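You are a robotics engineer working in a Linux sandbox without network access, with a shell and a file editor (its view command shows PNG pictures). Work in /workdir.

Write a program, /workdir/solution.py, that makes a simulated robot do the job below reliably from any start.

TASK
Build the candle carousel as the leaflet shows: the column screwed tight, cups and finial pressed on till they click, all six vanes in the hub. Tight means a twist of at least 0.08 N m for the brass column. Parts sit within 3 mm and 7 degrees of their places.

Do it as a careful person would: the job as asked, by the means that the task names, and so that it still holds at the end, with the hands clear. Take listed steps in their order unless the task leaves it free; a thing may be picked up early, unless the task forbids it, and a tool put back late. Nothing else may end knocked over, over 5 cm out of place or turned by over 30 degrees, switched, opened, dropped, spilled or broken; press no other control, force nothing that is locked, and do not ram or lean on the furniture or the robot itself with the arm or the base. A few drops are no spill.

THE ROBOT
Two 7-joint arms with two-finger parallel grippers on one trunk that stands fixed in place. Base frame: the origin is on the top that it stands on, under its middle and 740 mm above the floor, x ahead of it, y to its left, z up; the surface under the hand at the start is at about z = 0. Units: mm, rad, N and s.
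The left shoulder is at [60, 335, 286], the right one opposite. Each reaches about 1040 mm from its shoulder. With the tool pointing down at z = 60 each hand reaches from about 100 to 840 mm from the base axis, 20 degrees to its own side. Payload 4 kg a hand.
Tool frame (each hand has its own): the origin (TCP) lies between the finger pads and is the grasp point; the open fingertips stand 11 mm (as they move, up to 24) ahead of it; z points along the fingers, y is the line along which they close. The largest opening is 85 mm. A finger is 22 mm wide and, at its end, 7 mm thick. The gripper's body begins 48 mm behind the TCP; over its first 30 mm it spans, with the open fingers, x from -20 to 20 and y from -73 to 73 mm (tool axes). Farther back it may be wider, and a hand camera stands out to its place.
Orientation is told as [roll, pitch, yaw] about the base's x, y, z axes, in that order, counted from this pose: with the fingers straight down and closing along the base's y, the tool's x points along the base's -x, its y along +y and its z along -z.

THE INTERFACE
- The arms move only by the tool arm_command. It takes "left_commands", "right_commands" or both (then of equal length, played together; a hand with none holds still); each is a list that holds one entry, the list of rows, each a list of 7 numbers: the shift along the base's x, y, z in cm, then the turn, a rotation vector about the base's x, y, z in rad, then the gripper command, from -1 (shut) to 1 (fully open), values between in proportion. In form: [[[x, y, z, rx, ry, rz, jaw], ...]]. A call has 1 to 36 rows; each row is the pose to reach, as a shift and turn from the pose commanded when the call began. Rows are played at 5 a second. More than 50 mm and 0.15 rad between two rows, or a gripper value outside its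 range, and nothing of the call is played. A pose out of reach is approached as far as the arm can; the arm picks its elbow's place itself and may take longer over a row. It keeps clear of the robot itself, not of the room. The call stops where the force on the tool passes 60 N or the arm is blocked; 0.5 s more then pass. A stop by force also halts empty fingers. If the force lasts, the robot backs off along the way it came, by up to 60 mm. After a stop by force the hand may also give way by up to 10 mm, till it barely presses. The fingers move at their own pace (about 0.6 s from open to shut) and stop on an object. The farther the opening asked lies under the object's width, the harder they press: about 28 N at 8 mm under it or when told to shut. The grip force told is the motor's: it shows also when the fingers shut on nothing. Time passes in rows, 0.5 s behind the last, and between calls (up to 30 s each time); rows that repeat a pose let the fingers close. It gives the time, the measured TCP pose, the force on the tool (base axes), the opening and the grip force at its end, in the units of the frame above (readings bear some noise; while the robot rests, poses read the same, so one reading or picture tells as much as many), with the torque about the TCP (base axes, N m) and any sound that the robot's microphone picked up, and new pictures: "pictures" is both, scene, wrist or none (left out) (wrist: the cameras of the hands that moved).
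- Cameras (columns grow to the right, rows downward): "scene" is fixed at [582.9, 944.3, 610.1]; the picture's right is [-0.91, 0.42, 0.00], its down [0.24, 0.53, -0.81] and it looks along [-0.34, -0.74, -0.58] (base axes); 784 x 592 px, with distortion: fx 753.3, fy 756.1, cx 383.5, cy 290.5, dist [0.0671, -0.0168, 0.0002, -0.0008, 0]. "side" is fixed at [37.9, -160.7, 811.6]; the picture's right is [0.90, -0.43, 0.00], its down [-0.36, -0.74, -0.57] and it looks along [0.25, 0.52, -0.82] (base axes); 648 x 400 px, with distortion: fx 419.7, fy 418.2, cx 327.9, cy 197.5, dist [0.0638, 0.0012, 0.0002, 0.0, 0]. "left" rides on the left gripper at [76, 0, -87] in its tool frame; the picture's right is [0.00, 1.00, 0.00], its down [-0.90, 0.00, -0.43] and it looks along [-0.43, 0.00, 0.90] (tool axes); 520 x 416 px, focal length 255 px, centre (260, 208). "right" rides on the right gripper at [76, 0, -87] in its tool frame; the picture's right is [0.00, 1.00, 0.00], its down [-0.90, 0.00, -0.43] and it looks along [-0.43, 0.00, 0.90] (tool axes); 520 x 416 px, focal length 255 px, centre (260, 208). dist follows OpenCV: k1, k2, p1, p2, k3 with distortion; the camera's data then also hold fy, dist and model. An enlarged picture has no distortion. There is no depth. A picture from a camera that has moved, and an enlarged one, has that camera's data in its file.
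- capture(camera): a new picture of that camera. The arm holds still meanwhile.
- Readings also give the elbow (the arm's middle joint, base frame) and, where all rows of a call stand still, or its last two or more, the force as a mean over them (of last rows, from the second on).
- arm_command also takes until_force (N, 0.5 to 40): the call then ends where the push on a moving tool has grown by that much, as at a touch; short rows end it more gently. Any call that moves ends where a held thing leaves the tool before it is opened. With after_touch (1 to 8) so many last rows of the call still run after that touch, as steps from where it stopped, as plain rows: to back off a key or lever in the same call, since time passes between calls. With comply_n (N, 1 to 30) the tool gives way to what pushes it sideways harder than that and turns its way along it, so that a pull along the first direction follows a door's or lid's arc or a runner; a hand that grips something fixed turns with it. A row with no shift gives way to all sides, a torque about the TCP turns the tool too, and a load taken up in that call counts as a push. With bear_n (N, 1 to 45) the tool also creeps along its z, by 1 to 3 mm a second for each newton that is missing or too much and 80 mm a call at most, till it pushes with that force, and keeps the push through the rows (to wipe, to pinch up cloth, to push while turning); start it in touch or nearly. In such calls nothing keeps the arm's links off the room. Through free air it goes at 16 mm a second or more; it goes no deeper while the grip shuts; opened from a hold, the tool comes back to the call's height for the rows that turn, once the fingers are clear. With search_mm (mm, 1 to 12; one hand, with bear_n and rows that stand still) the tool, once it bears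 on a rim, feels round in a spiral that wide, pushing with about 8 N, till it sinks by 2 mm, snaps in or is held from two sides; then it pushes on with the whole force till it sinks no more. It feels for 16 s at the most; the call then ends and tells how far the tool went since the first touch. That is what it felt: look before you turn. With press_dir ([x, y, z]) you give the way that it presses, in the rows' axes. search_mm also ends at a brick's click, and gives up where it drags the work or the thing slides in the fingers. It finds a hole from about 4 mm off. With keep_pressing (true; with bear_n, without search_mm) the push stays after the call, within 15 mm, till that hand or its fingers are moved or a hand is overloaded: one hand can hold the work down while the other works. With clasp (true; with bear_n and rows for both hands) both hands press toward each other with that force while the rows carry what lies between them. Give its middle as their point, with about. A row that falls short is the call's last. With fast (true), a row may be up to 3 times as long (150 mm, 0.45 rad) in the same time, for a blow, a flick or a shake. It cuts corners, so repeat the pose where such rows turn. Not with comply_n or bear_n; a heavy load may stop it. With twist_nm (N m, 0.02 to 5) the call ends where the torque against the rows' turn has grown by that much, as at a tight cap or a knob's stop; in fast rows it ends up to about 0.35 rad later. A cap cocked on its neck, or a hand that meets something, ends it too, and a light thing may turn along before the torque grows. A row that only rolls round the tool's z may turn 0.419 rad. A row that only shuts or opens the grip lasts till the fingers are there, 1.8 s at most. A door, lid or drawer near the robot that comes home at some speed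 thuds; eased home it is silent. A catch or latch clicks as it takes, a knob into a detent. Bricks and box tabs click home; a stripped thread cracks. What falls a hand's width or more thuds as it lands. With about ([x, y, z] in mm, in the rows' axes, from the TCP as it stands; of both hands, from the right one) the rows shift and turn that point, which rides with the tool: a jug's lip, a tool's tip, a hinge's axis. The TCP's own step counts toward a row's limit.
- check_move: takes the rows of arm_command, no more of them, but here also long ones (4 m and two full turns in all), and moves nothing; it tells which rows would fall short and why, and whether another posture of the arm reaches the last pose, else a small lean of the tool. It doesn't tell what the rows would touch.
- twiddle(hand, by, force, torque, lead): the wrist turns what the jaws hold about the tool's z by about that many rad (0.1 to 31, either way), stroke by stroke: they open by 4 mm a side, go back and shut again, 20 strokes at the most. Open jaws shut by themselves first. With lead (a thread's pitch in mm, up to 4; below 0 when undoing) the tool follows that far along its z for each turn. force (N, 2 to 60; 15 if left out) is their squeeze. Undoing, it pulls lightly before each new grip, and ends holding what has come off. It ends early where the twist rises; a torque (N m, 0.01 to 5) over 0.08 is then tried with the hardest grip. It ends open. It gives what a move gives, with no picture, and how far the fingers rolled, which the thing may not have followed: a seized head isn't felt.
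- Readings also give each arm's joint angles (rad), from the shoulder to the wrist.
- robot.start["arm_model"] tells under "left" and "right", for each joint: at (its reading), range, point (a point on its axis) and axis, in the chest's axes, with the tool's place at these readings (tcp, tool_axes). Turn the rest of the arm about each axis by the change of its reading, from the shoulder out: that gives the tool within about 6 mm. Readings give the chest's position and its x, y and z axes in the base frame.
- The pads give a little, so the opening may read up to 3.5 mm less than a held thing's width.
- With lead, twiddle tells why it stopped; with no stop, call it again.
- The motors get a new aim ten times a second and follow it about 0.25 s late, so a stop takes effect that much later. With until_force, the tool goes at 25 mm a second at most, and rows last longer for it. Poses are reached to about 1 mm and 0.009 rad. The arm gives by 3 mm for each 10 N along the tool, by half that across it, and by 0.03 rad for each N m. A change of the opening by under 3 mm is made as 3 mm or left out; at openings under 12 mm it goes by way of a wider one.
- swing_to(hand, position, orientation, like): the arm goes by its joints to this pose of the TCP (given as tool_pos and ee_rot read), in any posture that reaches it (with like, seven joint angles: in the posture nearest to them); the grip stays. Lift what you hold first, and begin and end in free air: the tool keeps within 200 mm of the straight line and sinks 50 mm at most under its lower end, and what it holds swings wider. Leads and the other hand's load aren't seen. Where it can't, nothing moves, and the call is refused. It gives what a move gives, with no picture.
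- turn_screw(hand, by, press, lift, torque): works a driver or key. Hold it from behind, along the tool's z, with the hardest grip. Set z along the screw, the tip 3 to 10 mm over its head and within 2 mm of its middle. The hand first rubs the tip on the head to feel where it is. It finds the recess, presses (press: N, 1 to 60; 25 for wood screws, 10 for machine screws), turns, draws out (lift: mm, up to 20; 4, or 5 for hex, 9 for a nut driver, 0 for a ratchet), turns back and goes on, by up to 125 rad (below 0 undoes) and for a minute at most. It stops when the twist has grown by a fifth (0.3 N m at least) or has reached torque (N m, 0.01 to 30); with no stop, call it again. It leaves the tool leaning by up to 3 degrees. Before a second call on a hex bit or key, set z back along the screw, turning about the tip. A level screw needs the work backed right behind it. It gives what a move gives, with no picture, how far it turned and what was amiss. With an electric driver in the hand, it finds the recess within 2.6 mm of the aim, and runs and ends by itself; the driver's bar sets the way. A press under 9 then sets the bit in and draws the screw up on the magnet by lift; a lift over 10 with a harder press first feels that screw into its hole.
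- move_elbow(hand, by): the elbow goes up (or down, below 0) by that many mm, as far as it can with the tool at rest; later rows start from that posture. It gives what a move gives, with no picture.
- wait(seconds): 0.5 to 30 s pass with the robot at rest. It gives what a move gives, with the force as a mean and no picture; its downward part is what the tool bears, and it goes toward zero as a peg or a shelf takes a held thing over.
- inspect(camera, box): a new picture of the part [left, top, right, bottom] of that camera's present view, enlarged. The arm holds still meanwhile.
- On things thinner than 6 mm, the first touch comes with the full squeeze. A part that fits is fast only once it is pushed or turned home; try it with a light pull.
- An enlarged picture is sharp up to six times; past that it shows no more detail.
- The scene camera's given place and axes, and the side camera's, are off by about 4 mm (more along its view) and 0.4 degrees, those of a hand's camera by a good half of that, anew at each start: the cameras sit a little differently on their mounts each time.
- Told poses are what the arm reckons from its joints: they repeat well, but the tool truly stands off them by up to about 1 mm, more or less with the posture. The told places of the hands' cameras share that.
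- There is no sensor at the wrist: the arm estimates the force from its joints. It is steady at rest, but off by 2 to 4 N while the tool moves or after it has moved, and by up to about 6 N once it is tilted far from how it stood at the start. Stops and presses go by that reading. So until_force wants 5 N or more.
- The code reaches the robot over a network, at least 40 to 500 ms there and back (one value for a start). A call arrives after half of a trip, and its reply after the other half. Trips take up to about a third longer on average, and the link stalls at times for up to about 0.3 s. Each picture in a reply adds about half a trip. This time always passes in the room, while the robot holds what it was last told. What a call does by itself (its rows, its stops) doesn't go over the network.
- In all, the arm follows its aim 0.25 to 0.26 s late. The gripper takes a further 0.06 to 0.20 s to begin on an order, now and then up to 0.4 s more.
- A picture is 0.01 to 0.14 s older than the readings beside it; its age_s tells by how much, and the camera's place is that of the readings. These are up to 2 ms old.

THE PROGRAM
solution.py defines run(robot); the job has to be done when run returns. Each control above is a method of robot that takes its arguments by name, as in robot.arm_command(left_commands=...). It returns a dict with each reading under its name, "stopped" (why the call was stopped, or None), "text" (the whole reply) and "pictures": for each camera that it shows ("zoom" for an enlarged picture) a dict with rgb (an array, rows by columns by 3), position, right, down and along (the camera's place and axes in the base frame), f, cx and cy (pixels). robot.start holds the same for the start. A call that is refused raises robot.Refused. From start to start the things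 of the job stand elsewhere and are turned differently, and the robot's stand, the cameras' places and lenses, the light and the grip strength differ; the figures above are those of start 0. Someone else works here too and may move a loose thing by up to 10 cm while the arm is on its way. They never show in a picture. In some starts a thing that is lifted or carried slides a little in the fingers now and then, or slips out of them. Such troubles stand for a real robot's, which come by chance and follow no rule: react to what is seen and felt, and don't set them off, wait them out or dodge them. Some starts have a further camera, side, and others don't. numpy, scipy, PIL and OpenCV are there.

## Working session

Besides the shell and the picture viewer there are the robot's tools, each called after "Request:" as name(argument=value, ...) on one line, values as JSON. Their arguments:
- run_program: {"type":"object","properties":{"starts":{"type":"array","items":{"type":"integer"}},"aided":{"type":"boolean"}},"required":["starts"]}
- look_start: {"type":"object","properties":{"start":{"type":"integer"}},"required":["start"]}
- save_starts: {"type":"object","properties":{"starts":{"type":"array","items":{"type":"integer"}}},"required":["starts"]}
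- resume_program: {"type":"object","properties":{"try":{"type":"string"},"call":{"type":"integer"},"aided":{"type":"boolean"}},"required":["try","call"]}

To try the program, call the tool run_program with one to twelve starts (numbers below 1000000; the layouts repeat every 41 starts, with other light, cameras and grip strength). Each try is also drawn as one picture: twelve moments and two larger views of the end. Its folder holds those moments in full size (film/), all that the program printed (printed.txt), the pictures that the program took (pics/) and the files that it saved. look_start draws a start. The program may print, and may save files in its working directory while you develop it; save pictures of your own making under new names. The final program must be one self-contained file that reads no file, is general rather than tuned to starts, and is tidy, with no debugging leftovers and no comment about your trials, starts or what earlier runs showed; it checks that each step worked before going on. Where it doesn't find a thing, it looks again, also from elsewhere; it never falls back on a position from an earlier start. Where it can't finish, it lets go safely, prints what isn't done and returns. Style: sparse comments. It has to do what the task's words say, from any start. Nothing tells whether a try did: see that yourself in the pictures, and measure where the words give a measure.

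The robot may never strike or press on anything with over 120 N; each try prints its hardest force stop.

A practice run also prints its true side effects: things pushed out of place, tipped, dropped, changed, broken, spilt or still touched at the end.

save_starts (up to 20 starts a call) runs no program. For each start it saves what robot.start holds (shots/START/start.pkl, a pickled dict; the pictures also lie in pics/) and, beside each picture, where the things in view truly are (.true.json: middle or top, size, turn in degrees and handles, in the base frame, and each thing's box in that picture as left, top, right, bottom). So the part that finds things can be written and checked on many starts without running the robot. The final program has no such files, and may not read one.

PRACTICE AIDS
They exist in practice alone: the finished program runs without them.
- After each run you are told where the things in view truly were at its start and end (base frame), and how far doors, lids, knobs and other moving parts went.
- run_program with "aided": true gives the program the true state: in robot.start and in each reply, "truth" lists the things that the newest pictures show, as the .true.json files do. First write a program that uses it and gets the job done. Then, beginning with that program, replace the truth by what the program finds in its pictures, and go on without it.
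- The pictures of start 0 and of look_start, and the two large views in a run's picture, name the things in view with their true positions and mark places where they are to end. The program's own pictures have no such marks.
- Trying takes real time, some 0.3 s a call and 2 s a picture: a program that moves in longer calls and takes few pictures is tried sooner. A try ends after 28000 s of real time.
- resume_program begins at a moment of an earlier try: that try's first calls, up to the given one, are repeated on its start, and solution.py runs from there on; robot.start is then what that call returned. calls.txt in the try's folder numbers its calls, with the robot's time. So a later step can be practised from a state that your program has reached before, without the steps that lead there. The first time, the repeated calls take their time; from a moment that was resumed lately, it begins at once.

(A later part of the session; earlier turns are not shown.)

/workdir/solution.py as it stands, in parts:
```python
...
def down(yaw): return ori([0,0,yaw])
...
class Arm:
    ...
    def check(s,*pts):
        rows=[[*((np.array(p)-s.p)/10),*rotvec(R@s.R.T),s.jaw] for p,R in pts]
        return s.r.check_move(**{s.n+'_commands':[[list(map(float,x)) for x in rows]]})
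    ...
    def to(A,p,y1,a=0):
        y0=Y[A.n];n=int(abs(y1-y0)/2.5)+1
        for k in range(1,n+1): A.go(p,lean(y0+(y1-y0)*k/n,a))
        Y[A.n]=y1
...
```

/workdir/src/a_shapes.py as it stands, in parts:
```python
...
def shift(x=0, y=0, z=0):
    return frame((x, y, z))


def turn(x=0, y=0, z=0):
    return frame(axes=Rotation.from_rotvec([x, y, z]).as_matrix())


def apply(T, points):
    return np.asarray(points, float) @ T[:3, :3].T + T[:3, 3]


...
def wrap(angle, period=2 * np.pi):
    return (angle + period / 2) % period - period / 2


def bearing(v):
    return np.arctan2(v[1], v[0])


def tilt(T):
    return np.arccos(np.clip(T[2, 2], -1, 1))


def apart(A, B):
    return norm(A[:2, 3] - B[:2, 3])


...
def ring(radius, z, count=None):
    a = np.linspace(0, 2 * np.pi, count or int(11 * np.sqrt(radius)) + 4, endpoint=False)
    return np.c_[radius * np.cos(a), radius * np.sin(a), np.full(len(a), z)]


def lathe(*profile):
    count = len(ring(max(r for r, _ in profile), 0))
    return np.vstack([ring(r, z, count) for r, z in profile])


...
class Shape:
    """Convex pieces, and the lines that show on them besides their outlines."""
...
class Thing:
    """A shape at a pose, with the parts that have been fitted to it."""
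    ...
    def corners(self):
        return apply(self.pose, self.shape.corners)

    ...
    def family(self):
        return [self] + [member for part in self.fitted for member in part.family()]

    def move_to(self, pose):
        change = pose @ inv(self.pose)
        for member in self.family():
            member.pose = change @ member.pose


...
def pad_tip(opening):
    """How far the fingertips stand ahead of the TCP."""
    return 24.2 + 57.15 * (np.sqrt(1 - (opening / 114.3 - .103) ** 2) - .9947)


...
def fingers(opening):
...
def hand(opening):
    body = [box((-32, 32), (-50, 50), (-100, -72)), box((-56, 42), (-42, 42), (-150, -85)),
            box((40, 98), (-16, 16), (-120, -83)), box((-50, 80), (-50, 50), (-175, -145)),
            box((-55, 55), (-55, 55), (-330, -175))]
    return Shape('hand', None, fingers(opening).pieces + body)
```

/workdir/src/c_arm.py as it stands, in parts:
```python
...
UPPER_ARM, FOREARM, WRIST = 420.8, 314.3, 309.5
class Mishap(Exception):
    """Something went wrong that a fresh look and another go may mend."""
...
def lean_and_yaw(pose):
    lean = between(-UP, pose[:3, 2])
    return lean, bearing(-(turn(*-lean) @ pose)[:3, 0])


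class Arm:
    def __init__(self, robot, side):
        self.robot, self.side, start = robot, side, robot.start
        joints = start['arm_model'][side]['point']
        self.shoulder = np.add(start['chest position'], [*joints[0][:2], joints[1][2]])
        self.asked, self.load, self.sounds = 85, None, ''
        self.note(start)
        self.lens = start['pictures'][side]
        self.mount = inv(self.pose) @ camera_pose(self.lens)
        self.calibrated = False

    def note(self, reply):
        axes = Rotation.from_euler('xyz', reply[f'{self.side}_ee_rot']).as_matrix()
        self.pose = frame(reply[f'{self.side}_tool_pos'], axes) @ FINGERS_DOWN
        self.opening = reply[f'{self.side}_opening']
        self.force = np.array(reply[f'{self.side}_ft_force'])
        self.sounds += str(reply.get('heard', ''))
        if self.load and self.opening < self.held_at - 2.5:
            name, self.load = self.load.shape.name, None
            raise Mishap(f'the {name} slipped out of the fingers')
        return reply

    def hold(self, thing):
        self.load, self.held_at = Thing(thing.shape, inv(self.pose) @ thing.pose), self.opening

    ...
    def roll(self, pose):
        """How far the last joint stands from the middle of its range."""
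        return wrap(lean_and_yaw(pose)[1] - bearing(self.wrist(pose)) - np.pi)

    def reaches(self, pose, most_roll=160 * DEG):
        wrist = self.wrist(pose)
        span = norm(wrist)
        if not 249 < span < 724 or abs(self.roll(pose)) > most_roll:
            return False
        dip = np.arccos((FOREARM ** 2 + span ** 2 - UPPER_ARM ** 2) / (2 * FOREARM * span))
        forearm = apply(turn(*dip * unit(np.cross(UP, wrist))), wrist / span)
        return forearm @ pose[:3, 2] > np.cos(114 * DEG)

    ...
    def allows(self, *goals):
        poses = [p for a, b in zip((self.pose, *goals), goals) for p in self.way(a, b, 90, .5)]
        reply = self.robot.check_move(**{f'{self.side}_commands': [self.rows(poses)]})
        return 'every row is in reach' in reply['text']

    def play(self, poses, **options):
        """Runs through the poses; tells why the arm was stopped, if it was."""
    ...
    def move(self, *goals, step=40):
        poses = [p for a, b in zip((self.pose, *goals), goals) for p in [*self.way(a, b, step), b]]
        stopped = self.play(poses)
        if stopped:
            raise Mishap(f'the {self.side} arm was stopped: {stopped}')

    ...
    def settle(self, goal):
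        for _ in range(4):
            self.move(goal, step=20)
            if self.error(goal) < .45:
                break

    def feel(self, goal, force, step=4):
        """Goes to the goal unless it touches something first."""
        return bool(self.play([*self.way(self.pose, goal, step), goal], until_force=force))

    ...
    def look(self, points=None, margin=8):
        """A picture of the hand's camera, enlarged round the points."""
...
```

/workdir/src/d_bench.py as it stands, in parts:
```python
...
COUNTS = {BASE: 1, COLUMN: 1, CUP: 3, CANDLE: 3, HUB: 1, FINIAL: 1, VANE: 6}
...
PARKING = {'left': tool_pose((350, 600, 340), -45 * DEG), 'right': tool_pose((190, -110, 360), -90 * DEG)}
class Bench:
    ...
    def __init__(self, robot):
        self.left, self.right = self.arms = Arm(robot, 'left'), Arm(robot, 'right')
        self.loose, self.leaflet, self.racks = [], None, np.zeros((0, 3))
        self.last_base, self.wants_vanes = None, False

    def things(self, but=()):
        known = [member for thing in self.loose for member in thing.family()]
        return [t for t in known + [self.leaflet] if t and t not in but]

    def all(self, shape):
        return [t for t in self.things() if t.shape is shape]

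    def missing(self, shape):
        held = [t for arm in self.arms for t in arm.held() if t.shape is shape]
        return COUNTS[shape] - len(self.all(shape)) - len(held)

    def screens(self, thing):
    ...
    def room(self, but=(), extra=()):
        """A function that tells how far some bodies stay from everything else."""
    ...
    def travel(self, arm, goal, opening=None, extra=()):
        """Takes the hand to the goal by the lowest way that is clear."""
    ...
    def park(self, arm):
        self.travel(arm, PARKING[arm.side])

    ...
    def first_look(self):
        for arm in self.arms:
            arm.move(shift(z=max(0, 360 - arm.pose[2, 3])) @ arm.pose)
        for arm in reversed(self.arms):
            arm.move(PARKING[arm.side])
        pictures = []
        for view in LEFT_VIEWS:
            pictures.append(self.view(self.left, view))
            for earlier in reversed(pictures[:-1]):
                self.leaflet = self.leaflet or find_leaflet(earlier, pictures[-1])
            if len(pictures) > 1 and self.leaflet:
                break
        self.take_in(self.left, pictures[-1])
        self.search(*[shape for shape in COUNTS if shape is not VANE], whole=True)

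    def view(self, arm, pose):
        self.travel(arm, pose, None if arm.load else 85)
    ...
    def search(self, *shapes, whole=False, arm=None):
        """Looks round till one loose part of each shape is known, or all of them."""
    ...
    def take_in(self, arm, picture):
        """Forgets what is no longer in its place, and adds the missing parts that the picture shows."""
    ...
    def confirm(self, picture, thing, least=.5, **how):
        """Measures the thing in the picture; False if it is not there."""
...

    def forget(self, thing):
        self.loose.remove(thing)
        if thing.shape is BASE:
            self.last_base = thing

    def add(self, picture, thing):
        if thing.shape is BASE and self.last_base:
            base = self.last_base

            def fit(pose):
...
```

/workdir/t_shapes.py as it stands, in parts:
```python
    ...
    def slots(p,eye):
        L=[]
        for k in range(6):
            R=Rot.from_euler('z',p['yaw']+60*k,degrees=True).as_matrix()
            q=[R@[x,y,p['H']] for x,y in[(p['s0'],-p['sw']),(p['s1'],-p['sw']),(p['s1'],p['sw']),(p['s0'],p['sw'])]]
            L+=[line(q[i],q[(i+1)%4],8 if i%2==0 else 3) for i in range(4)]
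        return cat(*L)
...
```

```bash
cd /workdir && cat > src/e_job.py <<'EOF'


# ---------------------------------------------------------------- the job

# where the pads meet a part, how far ahead of the TCP that is, and the part's width there
Grip = namedtuple('Grip', 'contact depth width')
GRIPS = {COLUMN: Grip((0, 0, 98), 12, 14), CUP: Grip((0, 0, 23.6), 10, 28), CANDLE: Grip((0, 0, 40), 11, 13),
         HUB: Grip((0, 0, 13), 12, 56), FINIAL: Grip((0, 0, 9), 18, 20), VANE: Grip((7.5, 0, 25), 18.7, 4)}
BY_STUD, BY_COLUMN = Grip((0, 0, 26), 20.5, 5.7), Grip((0, 0, 118), 12, 14)

# what takes a part, where, how deep, and where the part waits while the camera lines it up
Fit = namedtuple('Fit', 'host seats entry lookout')
LEAFLET = {COLUMN: Fit(BASE, [shift(z=24)], 6, (0, 0, 25)),
           CUP: Fit(BASE, [socket @ shift(z=1) for socket in SOCKETS], 4, (0, 0, 45)),
           CANDLE: Fit(CUP, [shift(z=8)], 16, (0, 0, 35)),
           HUB: Fit(COLUMN, [shift(z=119.5)], 21.5, (28, 0, 14)),
           FINIAL: Fit(HUB, [shift(z=28)], 7, (0, 0, 30)),
           VANE: Fit(HUB, [SLOTS[k] for k in (0, 3, 1, 4, 2, 5)], 17, (0, 32, 25))}

SPINS = np.arange(36) * 10 * DEG
LEANS = np.array([0, -10, 10, -20, 20, -30, 30]) * DEG
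TURNING_HAND = Shape('hand', None, [lathe((25, 24), (42, -20), (72, -60)), lathe((100, -80), (100, -175), (55, -330))])


def grasp(grip, spin, lean):
    """The tool's pose in the frame of the part."""
    return shift(*grip.contact) @ turn(z=spin) @ FINGERS_DOWN @ turn(y=lean) @ shift(z=-grip.depth)


def alike(shape):
    """The turns about its axis that leave a part as it is."""
    return np.arange(0, 2 * np.pi - .01, shape.period or SPINS[1])


def nearest_alike(shape, seat, pose):
    spin = bearing((inv(seat) @ pose)[:3, 0])
    return seat @ turn(z=spin - (wrap(spin, shape.period) if shape.period else 0))


def mark(arm, tool, opening, clearance, lift):
    """Rates a pose of the hand by the room round it; below 0 it is of no use."""
    body = Thing(hand(round(opening)), tool)
    if not (arm.reaches(tool) and arm.reaches(shift(z=lift) @ tool)) or body.corners()[:, 2].min() < 1:
        return -99
    return min(clearance(body), 12) - 1 - abs(arm.roll(tool)) / 3


class Job(Bench):
    def __init__(self, robot):
        super().__init__(robot)
        self.robot, self.fast = robot, []

    def build(self):
        failures = 0
        while failures < 8:
            try:
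                if not self.advance():
                    return
                failures = 0
            except (Mishap, self.robot.Refused) as trouble:
                print(f'{trouble}; looking again')
                failures += 1
        print('not done:', ', '.join(self.left_to_do()))

    def advance(self):
        """Takes the leaflet's next step; False when there is none."""
        if not self.surveyed:
            self.first_look()
        self.find_base()
        for shape in LEAFLET:
            slack = self.slack(shape)
            if slack:
                (self.tighten if shape is COLUMN else self.press)(slack[0])
                return True
            if self.free_seats(shape):
                self.install(shape, *self.free_seats(shape)[0])
                return True
        for arm in self.arms:
            self.park(arm)
        return False

    def free_seats(self, shape):
        fit = LEAFLET[shape]
        return [(host, seat) for host in self.base.family() if host.shape is fit.host for seat in fit.seats
                if all(norm((host.pose @ seat - part.pose)[:3, 3]) > 9 for part in host.fitted)]

    def slack(self, shape):
        return [part for part in self.base.family()
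                if part.shape is shape and shape in (COLUMN, CUP, FINIAL) and part not in self.fast]

    def left_to_do(self):
        for shape in LEAFLET:
            short = COUNTS[shape] - sum(part.shape is shape for part in self.base.family())
            if short:
                yield f'{short} x {shape.name} not fitted'
            if self.slack(shape):
                yield f'{shape.name} not made fast'

    # ------------------------------------------------------------ picking and placing

    def plan(self, part, grip, goal, host=None, leans=LEANS):
        """The arm, its grasp of the part, and the part's pose at the goal that leave most room."""
        here, there = self.room(but=part.family()), self.room(but=[host, *part.family()])
        spins = [np.pi, 0] if part.shape is VANE else SPINS
        best = (0, None)
        for lean, arm in product(leans, self.arms[::-1] if part.shape is VANE else self.arms):
            @lru_cache(None)
            def put(step):
                return mark(arm, goal @ grasp(grip, SPINS[step], lean), grip.width + 8, there, 45)

            for spin in spins:
                take = mark(arm, part.pose @ grasp(grip, spin, lean), grip.width + 16, here, 45)
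                for twist in (alike(part.shape) if part is not self.base else [0]) if take > 0 else ():
                    give = put(round((spin + twist) / SPINS[1]) % 36)
                    score = min(take, give) + .1 * max(take, give) - 8 * abs(lean) - (spin == 0 and part.shape is VANE)
                    if min(take, give) > 0 and (not best[1] or score > best[0]):
                        best = (score, (arm, grasp(grip, spin, lean), goal @ turn(z=twist)))
            if best[0] > 3:
                break
        return best[1]

    def reach_for(self, arm, part, relative, opening):
        """Brings the open fingers round the part."""
        tool = part.pose @ relative
        over = shift(z=max(part.corners()[:, 2].max() + 38 - tool[2, 3], 30))
        self.travel(arm, over @ tool, opening)
        self.check(arm, part)
        tool = nearest_alike(part.shape, part.pose, tool @ inv(relative)) @ relative
        arm.settle(over @ tool)
        if arm.feel(tool, 10):
            arm.move(over @ tool)
            raise Mishap(f'something is in the way to the {part.shape.name}')
        arm.settle(tool)

    def pick(self, arm, part, relative, grip):
        self.reach_for(arm, part, relative, grip.width + 16)
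        arm.grip(0)
        self.forget(part)
        if not max(grip.width - 4.5, 1) < arm.opening < grip.width + 3:
            arm.grip(grip.width + 16)
            raise Mishap(f'the fingers did not get the {part.shape.name}')
        arm.hold(part)

    def let_go(self, arm, shape):
        """Opens the fingers and draws them up over what they held."""
        part = arm.held()[0]
        arm.grip(min(arm.opening + 9, 85))
        arm.move(shift(z=max(part.corners()[:, 2].max() + 36 - arm.pose[2, 3], 20)) @ arm.pose, step=15)
        return part

    def set_down(self, arm, goal):
        tool = goal @ inv(arm.load.pose)
        arm.move(shift(z=4) @ arm.pose)
        self.travel(arm, shift(z=4) @ tool)
        arm.feel(shift(z=-.3) @ tool, 8, 1.5)
        return self.let_go(arm, arm.load.shape)

    def fetch(self, shape, goal, host):
        """Takes a loose part of that kind with a grasp that suits the goal."""
        self.wants_vanes |= shape is VANE
        if not any(part.shape is shape for part in self.loose):
            self.search(shape)
        parts = sorted((part for part in self.loose if part.shape is shape), key=lambda part: apart(part.pose, goal))
        if not parts:
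            raise Mishap(f'no loose {shape.name} is in sight')
        for part in parts:
            plan = self.plan(part, GRIPS[shape], goal, host)
            if plan:
                self.pick(plan[0], part, plan[1], GRIPS[shape])
                return plan[0]
        self.relay(parts[0], goal, host)

    def relay(self, part, goal, host):
        """Stands the part where a hand can take it as its goal needs."""
        grip, clearance = GRIPS[part.shape], self.room(but=[part])
        spots = [shift(x, y) for x, y in product(range(200, 560, 20), range(200, 600, 20))]
        spots = [spot for spot in spots if self.left.slack(spot[:3, 3]) > 12
                 and clearance(Thing(part.shape, spot)) > 20]
        for spot in sorted(spots, key=lambda spot: apart(spot, part.pose))[:60:3]:
            plan = self.plan(part, grip, spot)
            if plan and self.plan(Thing(part.shape, spot), grip, goal, host):
                self.pick(plan[0], part, plan[1], grip)
                self.loose.append(self.set_down(plan[0], plan[2]))
                return
        raise Mishap(f'no hand can take the {part.shape.name}')

    # ------------------------------------------------------------ fitting

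    def install(self, shape, host, seat):
        arm = next((arm for arm in self.arms if arm.load), None)
        if not arm and shape in (CUP, CANDLE, HUB) and self.margin(self.base.pose, self.room(self.base.family())) < 0:
            self.shift_base()
        if shape is HUB:
            away = bearing(host.pose[:3, 3] - self.right.shoulder)
            seat = seat @ turn(z=away + 30 * DEG - bearing(host.pose[:3, 0]))
        arm = arm or self.fetch(shape, host.pose @ seat, host)
        if arm:
            self.insert(arm, host, seat)
            part = self.let_go(arm, shape)
            host.fitted.append(part)
            self.verify(arm, part, host, seat)

    def lookout(self, arm, host, seat):
        """A pose near the seat from which the camera sees both it and the held part."""
        shape, clearance = arm.load.shape, self.room(but=[host])
        fit, options = LEAFLET[shape], []
        for twist, side in product(alike(shape), (1, -1) if fit.lookout[1] else (1,)):
            tool = host.pose @ seat @ turn(z=twist) @ inv(arm.load.pose)
            offset = apply(turn(z=lean_and_yaw(tool)[1]), np.multiply(fit.lookout, (1, side, 1))) + fit.entry * UP
            pose = shift(*offset) @ tool
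            marks = [mark(arm, p, arm.opening + 9, clearance, 0) for p in (tool, pose)]
            options.append((min(marks) - .5 * abs(arm.roll(pose) - arm.roll(arm.pose)) * (min(marks) > 3), pose))
        score, pose = max(options, key=lambda option: option[0])
        if score < 0:
            raise Mishap(f'the hand has no room at the {host.shape.name}')
        return pose

    def insert(self, arm, host, seat):
        shape = arm.load.shape
        entry = LEAFLET[shape].entry
        self.travel(arm, self.lookout(arm, host, seat))
        self.check_base(arm)
        mouth = apply(host.pose @ seat, ring(15, entry))
        picture = arm.look(np.vstack([arm.held()[0].corners(), mouth]))
        self.measure_load(arm, picture)
        if host is not self.base:
            self.check(arm, host, picture)
        goal = nearest_alike(shape, host.pose @ seat, arm.held()[0].pose)
        tool, over = (goal @ shift(z=height) @ inv(arm.load.pose) for height in (-.3, entry + 3))
        high = shift(z=arm.pose[2, 3] - over[2, 3]) @ over
        arm.move(high, over, step=15)
        arm.settle(over)
        arm.feel(tool, 8, 1.5)
        if arm.pose[2, 3] - tool[2, 3] > min(2.5, entry / 2):
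            arm.move(over, high, step=10)
            raise Mishap(f'the {shape.name} did not go in')

    def measure_load(self, arm, picture):
        """Finds how the part lies in the fingers."""
        part, cover = arm.held()[0], picture.cover
        picture.cover = cover[:1]
        pose, agrees = measure(picture, part, spread=(1, 1, 0), sigma=(.5, .5, .5, .01, .01, .02))
        if agrees > .4:
            arm.load.pose = inv(arm.pose) @ pose
        picture.cover = cover[:1] + arm.held()

    def verify(self, arm, part, host, seat):
        picture = arm.look(part.corners())
        seen = self.confirm(picture, part, .4, spread=(2, 2, 0), sigma=(1, 1, .5, .02, .02, .03))
        if not seen or norm((host.pose @ seat - part.pose)[:3, 3]) > 3:
            host.fitted.remove(part)
            raise Mishap(f'the {part.shape.name} is not in its seat')

    # ------------------------------------------------------------ making fast

    def stance(self, part, grip, arms, leans, opening):
        """An arm and its pose, relative to the part, to work on a fitted part."""
        clearance = self.room(but=[part, self.base])
        for lean, arm in product(leans, arms):
            marks = [mark(arm, part.pose @ grasp(grip, spin, lean), opening, clearance, 30) for spin in SPINS]
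            if max(marks) > 0:
                turning = [abs(arm.roll(part.pose @ grasp(grip, spin, lean)) - arm.roll(arm.pose)) for spin in SPINS]
                best = np.argmax(np.array(marks) - np.array(turning) * (np.array(marks) > 3))
                return arm, grasp(grip, SPINS[best], lean)
        raise Mishap(f'no hand can get at the {part.shape.name}')

    def press(self, part):
        opening = 14 if part.shape is CUP else 0
        on_top = Grip((0, 0, part.shape.high[2]), pad_tip(opening), 0)
        arm, relative = self.stance(part, on_top, self.arms, LEANS[:5], opening)
        self.travel(arm, shift(z=14) @ part.pose @ relative, opening)
        over = shift(z=2) @ part.pose @ relative
        arm.settle(over)
        arm.sounds = ''
        for force in (19, 25, 31, 37):
            arm.play([arm.pose] * 6, bear_n=force, press_dir=[0, 0, -1])
            if 'snap' in arm.sounds or 'click' in arm.sounds:
                self.fast.append(part)
                part.move_to(part.pose @ shift(z=-1))
                break
        arm.move(shift(z=20) @ over)
        if part not in self.fast:
            raise Mishap(f'the {part.shape.name} did not click')

    def tighten(self, column):
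        arm, relative = self.stance(column, GRIPS[COLUMN], [self.left], [0], 30)
        self.reach_for(arm, column, relative, 30)
        self.steady_base()
        for _ in range(4):
            reply = arm.note(self.robot.twiddle(hand=arm.side, by=31, lead=1, torque=.13))
            if reply['stopped']:
                break
        self.right.move(shift(z=20) @ self.right.pose, step=10)
        self.travel(self.right, PARKING['right'], extra=[Thing(hand(30), arm.pose)])
        arm.grip(30)
        arm.move(shift(z=70) @ arm.pose)
        self.check_base(arm)
        column.move_to(self.base.pose @ shift(z=22))
        seen = self.confirm(arm.look(column.corners()), column, .4, spread=(0, 0, 3), sigma=(.3, .3, 3, .005, .005, 0))
        if not seen or 'twist' not in (reply['stopped'] or '') or (column.pose - self.base.pose)[2, 3] > 21.5:
            raise Mishap('the column is not tight')
        self.fast.append(column)

    def steady_base(self):
        """The right hand bears on the base, leaning out from under the left one."""
        arm, extra = self.right, [Thing(TURNING_HAND, self.left.pose)]
        clearance, options = self.room(but=[self.base], extra=extra), []
        for spin, lean in product(SPINS, (-32 * DEG, -40 * DEG)):
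            tool = self.base.pose @ turn(z=spin) @ grasp(Grip((-62, 0, 22), 24.2, 0), 0, lean)
            if all(norm(apply(tool, (0, 0, 24)) - (self.base.pose @ socket)[:3, 3]) > 28 for socket in SOCKETS):
                options.append((mark(arm, tool, 0, clearance, 20) + lean, tool))
        score, tool = max(options, key=lambda option: option[0])
        if score < 0:
            raise Mishap('the right hand has no room at the base')
        self.travel(arm, tool @ shift(z=-70), 0, extra)
        arm.move(shift(z=6) @ tool, step=20)
        arm.feel(shift(z=-4) @ tool, 6, 1)
        arm.play([arm.pose] * 8, bear_n=15, keep_pressing=True, press_dir=[0, 0, -1])

    # ------------------------------------------------------------ the base's place

    def margin(self, pose, clearance):
        """By how much the left hand reaches all sockets and the right one all slots."""
        reach = [self.left.slack(apply(pose @ socket, (0, 0, 34))) for socket in SOCKETS]
        reach.append(self.right.slack(apply(pose, (0, 0, 225))) - 26)
        return min(reach) if min(reach) < -30 else min(*reach, clearance(Thing(BASE, pose)) - 5)

    def shift_base(self):
        base, clearance = self.base, self.room(self.base.family())
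        places = [shift(x, y) @ turn(z=bearing(base.pose[:3, 0]) + spin * DEG)
                  for x, y, spin in product(range(280, 440, 8), range(200, 330, 8), range(-60, 60, 10))]
        goal = max(places, key=lambda pose: min(self.margin(pose, clearance), 8) - apart(pose, base.pose) / 100)
        grip = BY_COLUMN if base.fitted else BY_STUD
        plan = self.plan(base, grip, goal)
        if not plan or apart(goal, base.pose) < 10 and self.margin(goal, clearance) < self.margin(base.pose, clearance) + 4:
            return
        self.pick(plan[0], base, plan[1], grip)
        base.move_to(self.set_down(plan[0], plan[2]).pose)
        self.loose.append(base)
        self.check_base(plan[0])


def run(robot):
    Job(robot).build()
EOF
python - <<'EOF'
import re
p='/workdir/src/d_bench.py';s=open(p).read()
s=s.replace("""        self.last_base, self.wants_vanes = None, False
""","""        self.base, self.surveyed, self.wants_vanes = Thing(BASE, np.eye(4)), False, False
""")
s=s.replace("""    def all(self, shape):
        return [t for t in self.things() if t.shape is shape]

    def missing(self, shape):
        held = [t for arm in self.arms for t in arm.held() if t.shape is shape]
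        return COUNTS[shape] - len(self.all(shape)) - len(held)
""","""    def missing(self, shape):
        known = self.loose + self.base.family()[1:] + self.left.held() + self.right.held()
        return COUNTS[shape] - sum(thing.shape is shape for thing in known)
""")
s=s.replace("""        self.take_in(self.left, pictures[-1])
        self.search(*[shape for shape in COUNTS if shape is not VANE], whole=True)
""","""        self.take_in(self.left, pictures[-1])
        self.search(*[shape for shape in COUNTS if shape is not VANE], whole=True)
        self.surveyed = True
""")
s=s.replace("""    def forget(self, thing):
        self.loose.remove(thing)
        if thing.shape is BASE:
            self.last_base = thing

    def add(self, picture, thing):
        if thing.shape is BASE and self.last_base:
            base = self.last_base
""","""    def check(self, arm, thing, picture=None):
        \"\"\"Measures a thing from close by; if it has gone, looks where to.\"\"\"
        wobble = .05 * (thing.shape is HUB and thing not in self.loose)
        if not self.confirm(picture or arm.look(thing.corners()), thing, .45, sigma=(5, 5, .5, wobble, wobble, .2)):
            self.forget(thing if thing in self.loose else self.base)
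            self.take_in(arm, arm.look())
            raise Mishap(f'the {thing.shape.name} is not where it was')

    def check_base(self, arm):
        self.check(arm, self.base)

    def find_base(self):
        if self.base not in self.loose:
            self.search(BASE)
        if self.base not in self.loose:
            raise Mishap('the base is not in sight')

    def forget(self, thing):
        self.loose.remove(thing)

    def add(self, picture, thing):
        if thing.shape is BASE:
            base = self.base
""")
open(p,'w').write(s)
p='/workdir/src/c_arm.py';s=open(p).read()
s=s.replace("self.opening < self.held_at - 2.5:","self.opening < self.held_at - min(2.5, self.held_at / 2):")
s=s.replace("""    def reaches(self, pose""","""    def slack(self, point):
        \"\"\"How far inside the arm's reach a point lies, with the fingers down.\"\"\"
        span = norm(point + WRIST * UP - self.shoulder)
        return min(span - 249, 724 - span)

    def reaches(self, pose""")
open(p,'w').write(s)
EOF
cat > hook.py <<'EOF'


# ================================================================ dev hook (not in the final file)
import pickle as _pickle, time as _time, traceback as _tb, os as _os, base64 as _b64, zlib as _zlib, io as _io
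np.set_printoptions(precision=1, suppress=True, linewidth=200)
_NAMES = {BASE: 'base', COLUMN: 'column', CUP: 'cup', CANDLE: 'candle', HUB: 'hub', FINIAL: 'finial', VANE: 'vane'}
_MID = {CANDLE: (0, 0, 31), VANE: (36.5, 0, 17.4)}


class _Rec:
    def __init__(s, robot):
        s.r, s.Refused, s.start, s.n, s.log, s.truth, s.clock, s.last = robot, robot.Refused, robot.start, 0, [], [], 0, None
        s.log.append(('start', {}, s.strip(robot.start)))

    def strip(s, reply):
        return {**reply, 'pictures': {k: {**v, 'rgb': None} for k, v in (reply.get('pictures') or {}).items()}}

    def __getattr__(s, name):
        def call(**kw):
            s.n += 1
            try:
                reply = getattr(s.r, name)(**kw)
            except s.Refused as e:
                s.log.append((name, kw, str(e))); _say('REFUSED', name, e); raise
            s.log.append((name, kw, s.strip(reply)))
            s.clock = reply.get('clock', s.clock)
            if reply.get('pictures'):
                s.truth = reply.get('truth') or []
            if reply.get('heard'): _say('heard', reply['heard'])
            if reply.get('stopped'): _say('stopped', name, reply['stopped'][:90])
            if name == 'twiddle': _say('twiddle', reply.get('fingers rolled'), reply.get('strokes'))
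            if name == 'check_move' and 'every row' not in reply['text']: _say('check_move', reply['text'][:150].replace('\n', ' '))
            return reply
        return call


def _say(*a):
    print(f'[{_R.n} {_R.clock:.0f}s]', *a)


def _err(thing):
    c = [t for t in _R.truth if _NAMES[thing.shape] in t['name']]
    if not c: return 'no truth'
    m = apply(thing.pose, _MID.get(thing.shape, thing.shape.middle))
    t = min(c, key=lambda t: norm(m - t['centre']))
    return f"at {m} err {m - t['centre']} tilt {tilt(thing.pose) / DEG:.1f}/{t.get('tilt')} yaw {bearing(thing.pose[:3, 0]) / DEG:.0f}/{t['yaw']}"


def _patch(cls, name):
    def deco(f):
        old = getattr(cls, name); setattr(cls, name, lambda *a, **k: f(old, *a, **k))
    return deco


_measure, _agree = measure, [0]


def measure(*a, **k):
    out = _measure(*a, **k); _agree[0] = out[1]; _agree.append((a, k, out)); del _agree[1:-3]
    return out


@_patch(Bench, 'confirm')
def _(old, s, picture, thing, *a, **k):
    ok = old(s, picture, thing, *a, **k)
    _say('  confirm' if ok else '  reject', thing.shape.name, f'{_agree[0]:.2f}', _err(thing))
    return ok


@_patch(Job, 'measure_load')
def _(old, s, arm, picture):
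    before = arm.load.pose.copy(); old(s, arm, picture)
    _say('  load', arm.load.shape.name, f'{_agree[0]:.2f}', 'moved', (arm.load.pose - before)[:3, 3], _err(arm.held()[0]), 'op', arm.opening)


@_patch(Job, 'pick')
def _(old, s, arm, part, rel, grip):
    lean, yaw = lean_and_yaw(part.pose @ rel)
    _say('PICK', arm.side, part.shape.name, part.pose[:3, 3], f'lean {norm(lean) / DEG:.0f} yaw {yaw / DEG:.0f}')
    old(s, arm, part, rel, grip)


@_patch(Arm, 'feel')
def _(old, s, goal, *a):
    out = old(s, goal, *a)
    if a[1:]: _say('  feel off', s.pose[:3, 3] - goal[:3, 3], 'F', s.force)
    return out


class _P(_pickle.Pickler):
    def persistent_id(s, o):
        if isinstance(o, _Rec): return 'robot'
        if isinstance(o, Shape):
            for k, v in globals().items():
                if v is o: return k
            return ('shape', o.name, [p.tolist() for p in o.pieces])
        if isinstance(o, type) and o.__name__ in ('Thing', 'Arm', 'Job'): return o.__name__


class _U(_pickle.Unpickler):
    def persistent_load(s, k):
        if k == 'robot': return _R
        return Shape(k[1], None, [np.array(p) for p in k[2]]) if isinstance(k, tuple) else globals()[k]


@_patch(Job, 'advance')
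def _(old, s):
    for arm in s.arms: arm.lens = {**arm.lens, 'rgb': np.zeros((416, 520, 3), np.uint8)}
    f = _io.BytesIO(); _P(f).dump(s); _STATES[_R.n] = _zlib.compress(f.getvalue())
    _say('-- advance', f'cpu {_time.process_time():.0f}')
    try:
        return old(s)
    except Mishap as e:
        _say('MISHAP', e); raise


for _name in ('tighten', 'press', 'shift_base', 'relay', 'search'):
    @_patch(Job if hasattr(Job, _name) else Bench, _name)
    def _(old, s, *a, _name=_name, **k):
        _say(_name.upper(), *[getattr(getattr(x, 'shape', x), 'name', '') for x in a]); return old(s, *a, **k)


@_patch(Bench, 'swing')
def _(old, s, arm, goal):
    _say('SWING', arm.side, arm.pose[:3, 3], goal[:3, 3]); return old(s, arm, goal)


_STATES, _RESUME = {}, None


def run(robot):
    global _R
    _R = _Rec(robot)
    try:
        if _RESUME:
            _R.n = _RESUME[0]
            job = _U(_io.BytesIO(_zlib.decompress(_b64.b64decode(_RESUME[1])))).load()
        else:
            job = Job(_R)
        job.build()
    except Exception:
        print(_tb.format_exc()[-1200:])
    finally:
        _say('END')
        if not getattr(robot, 'offline', 0): _pickle.dump((_R.log, _STATES), open('record.pkl', 'wb'))
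EOF
cat > build.py <<'EOF'
"""build.py [dev|final] [run_dir call]"""
import sys,glob,pickle,base64
src=''.join(open(f).read() for f in sorted(glob.glob('/workdir/src/*.py')))
if sys.argv[1]=='dev':
    src+=open('/workdir/hook.py').read()
    if len(sys.argv)>2:
        st=pickle.load(open(sys.argv[2]+'/record.pkl','rb'))[1];n=int(sys.argv[3])
        src+=f'\n_RESUME=({n},{base64.b64encode(st[n])!r})\n'
compile(src,'s','exec');open('/workdir/solution.py','w').write(src);print(len(src.splitlines()),'lines')
EOF
python build.py dev
```

```text
1343 lines
```

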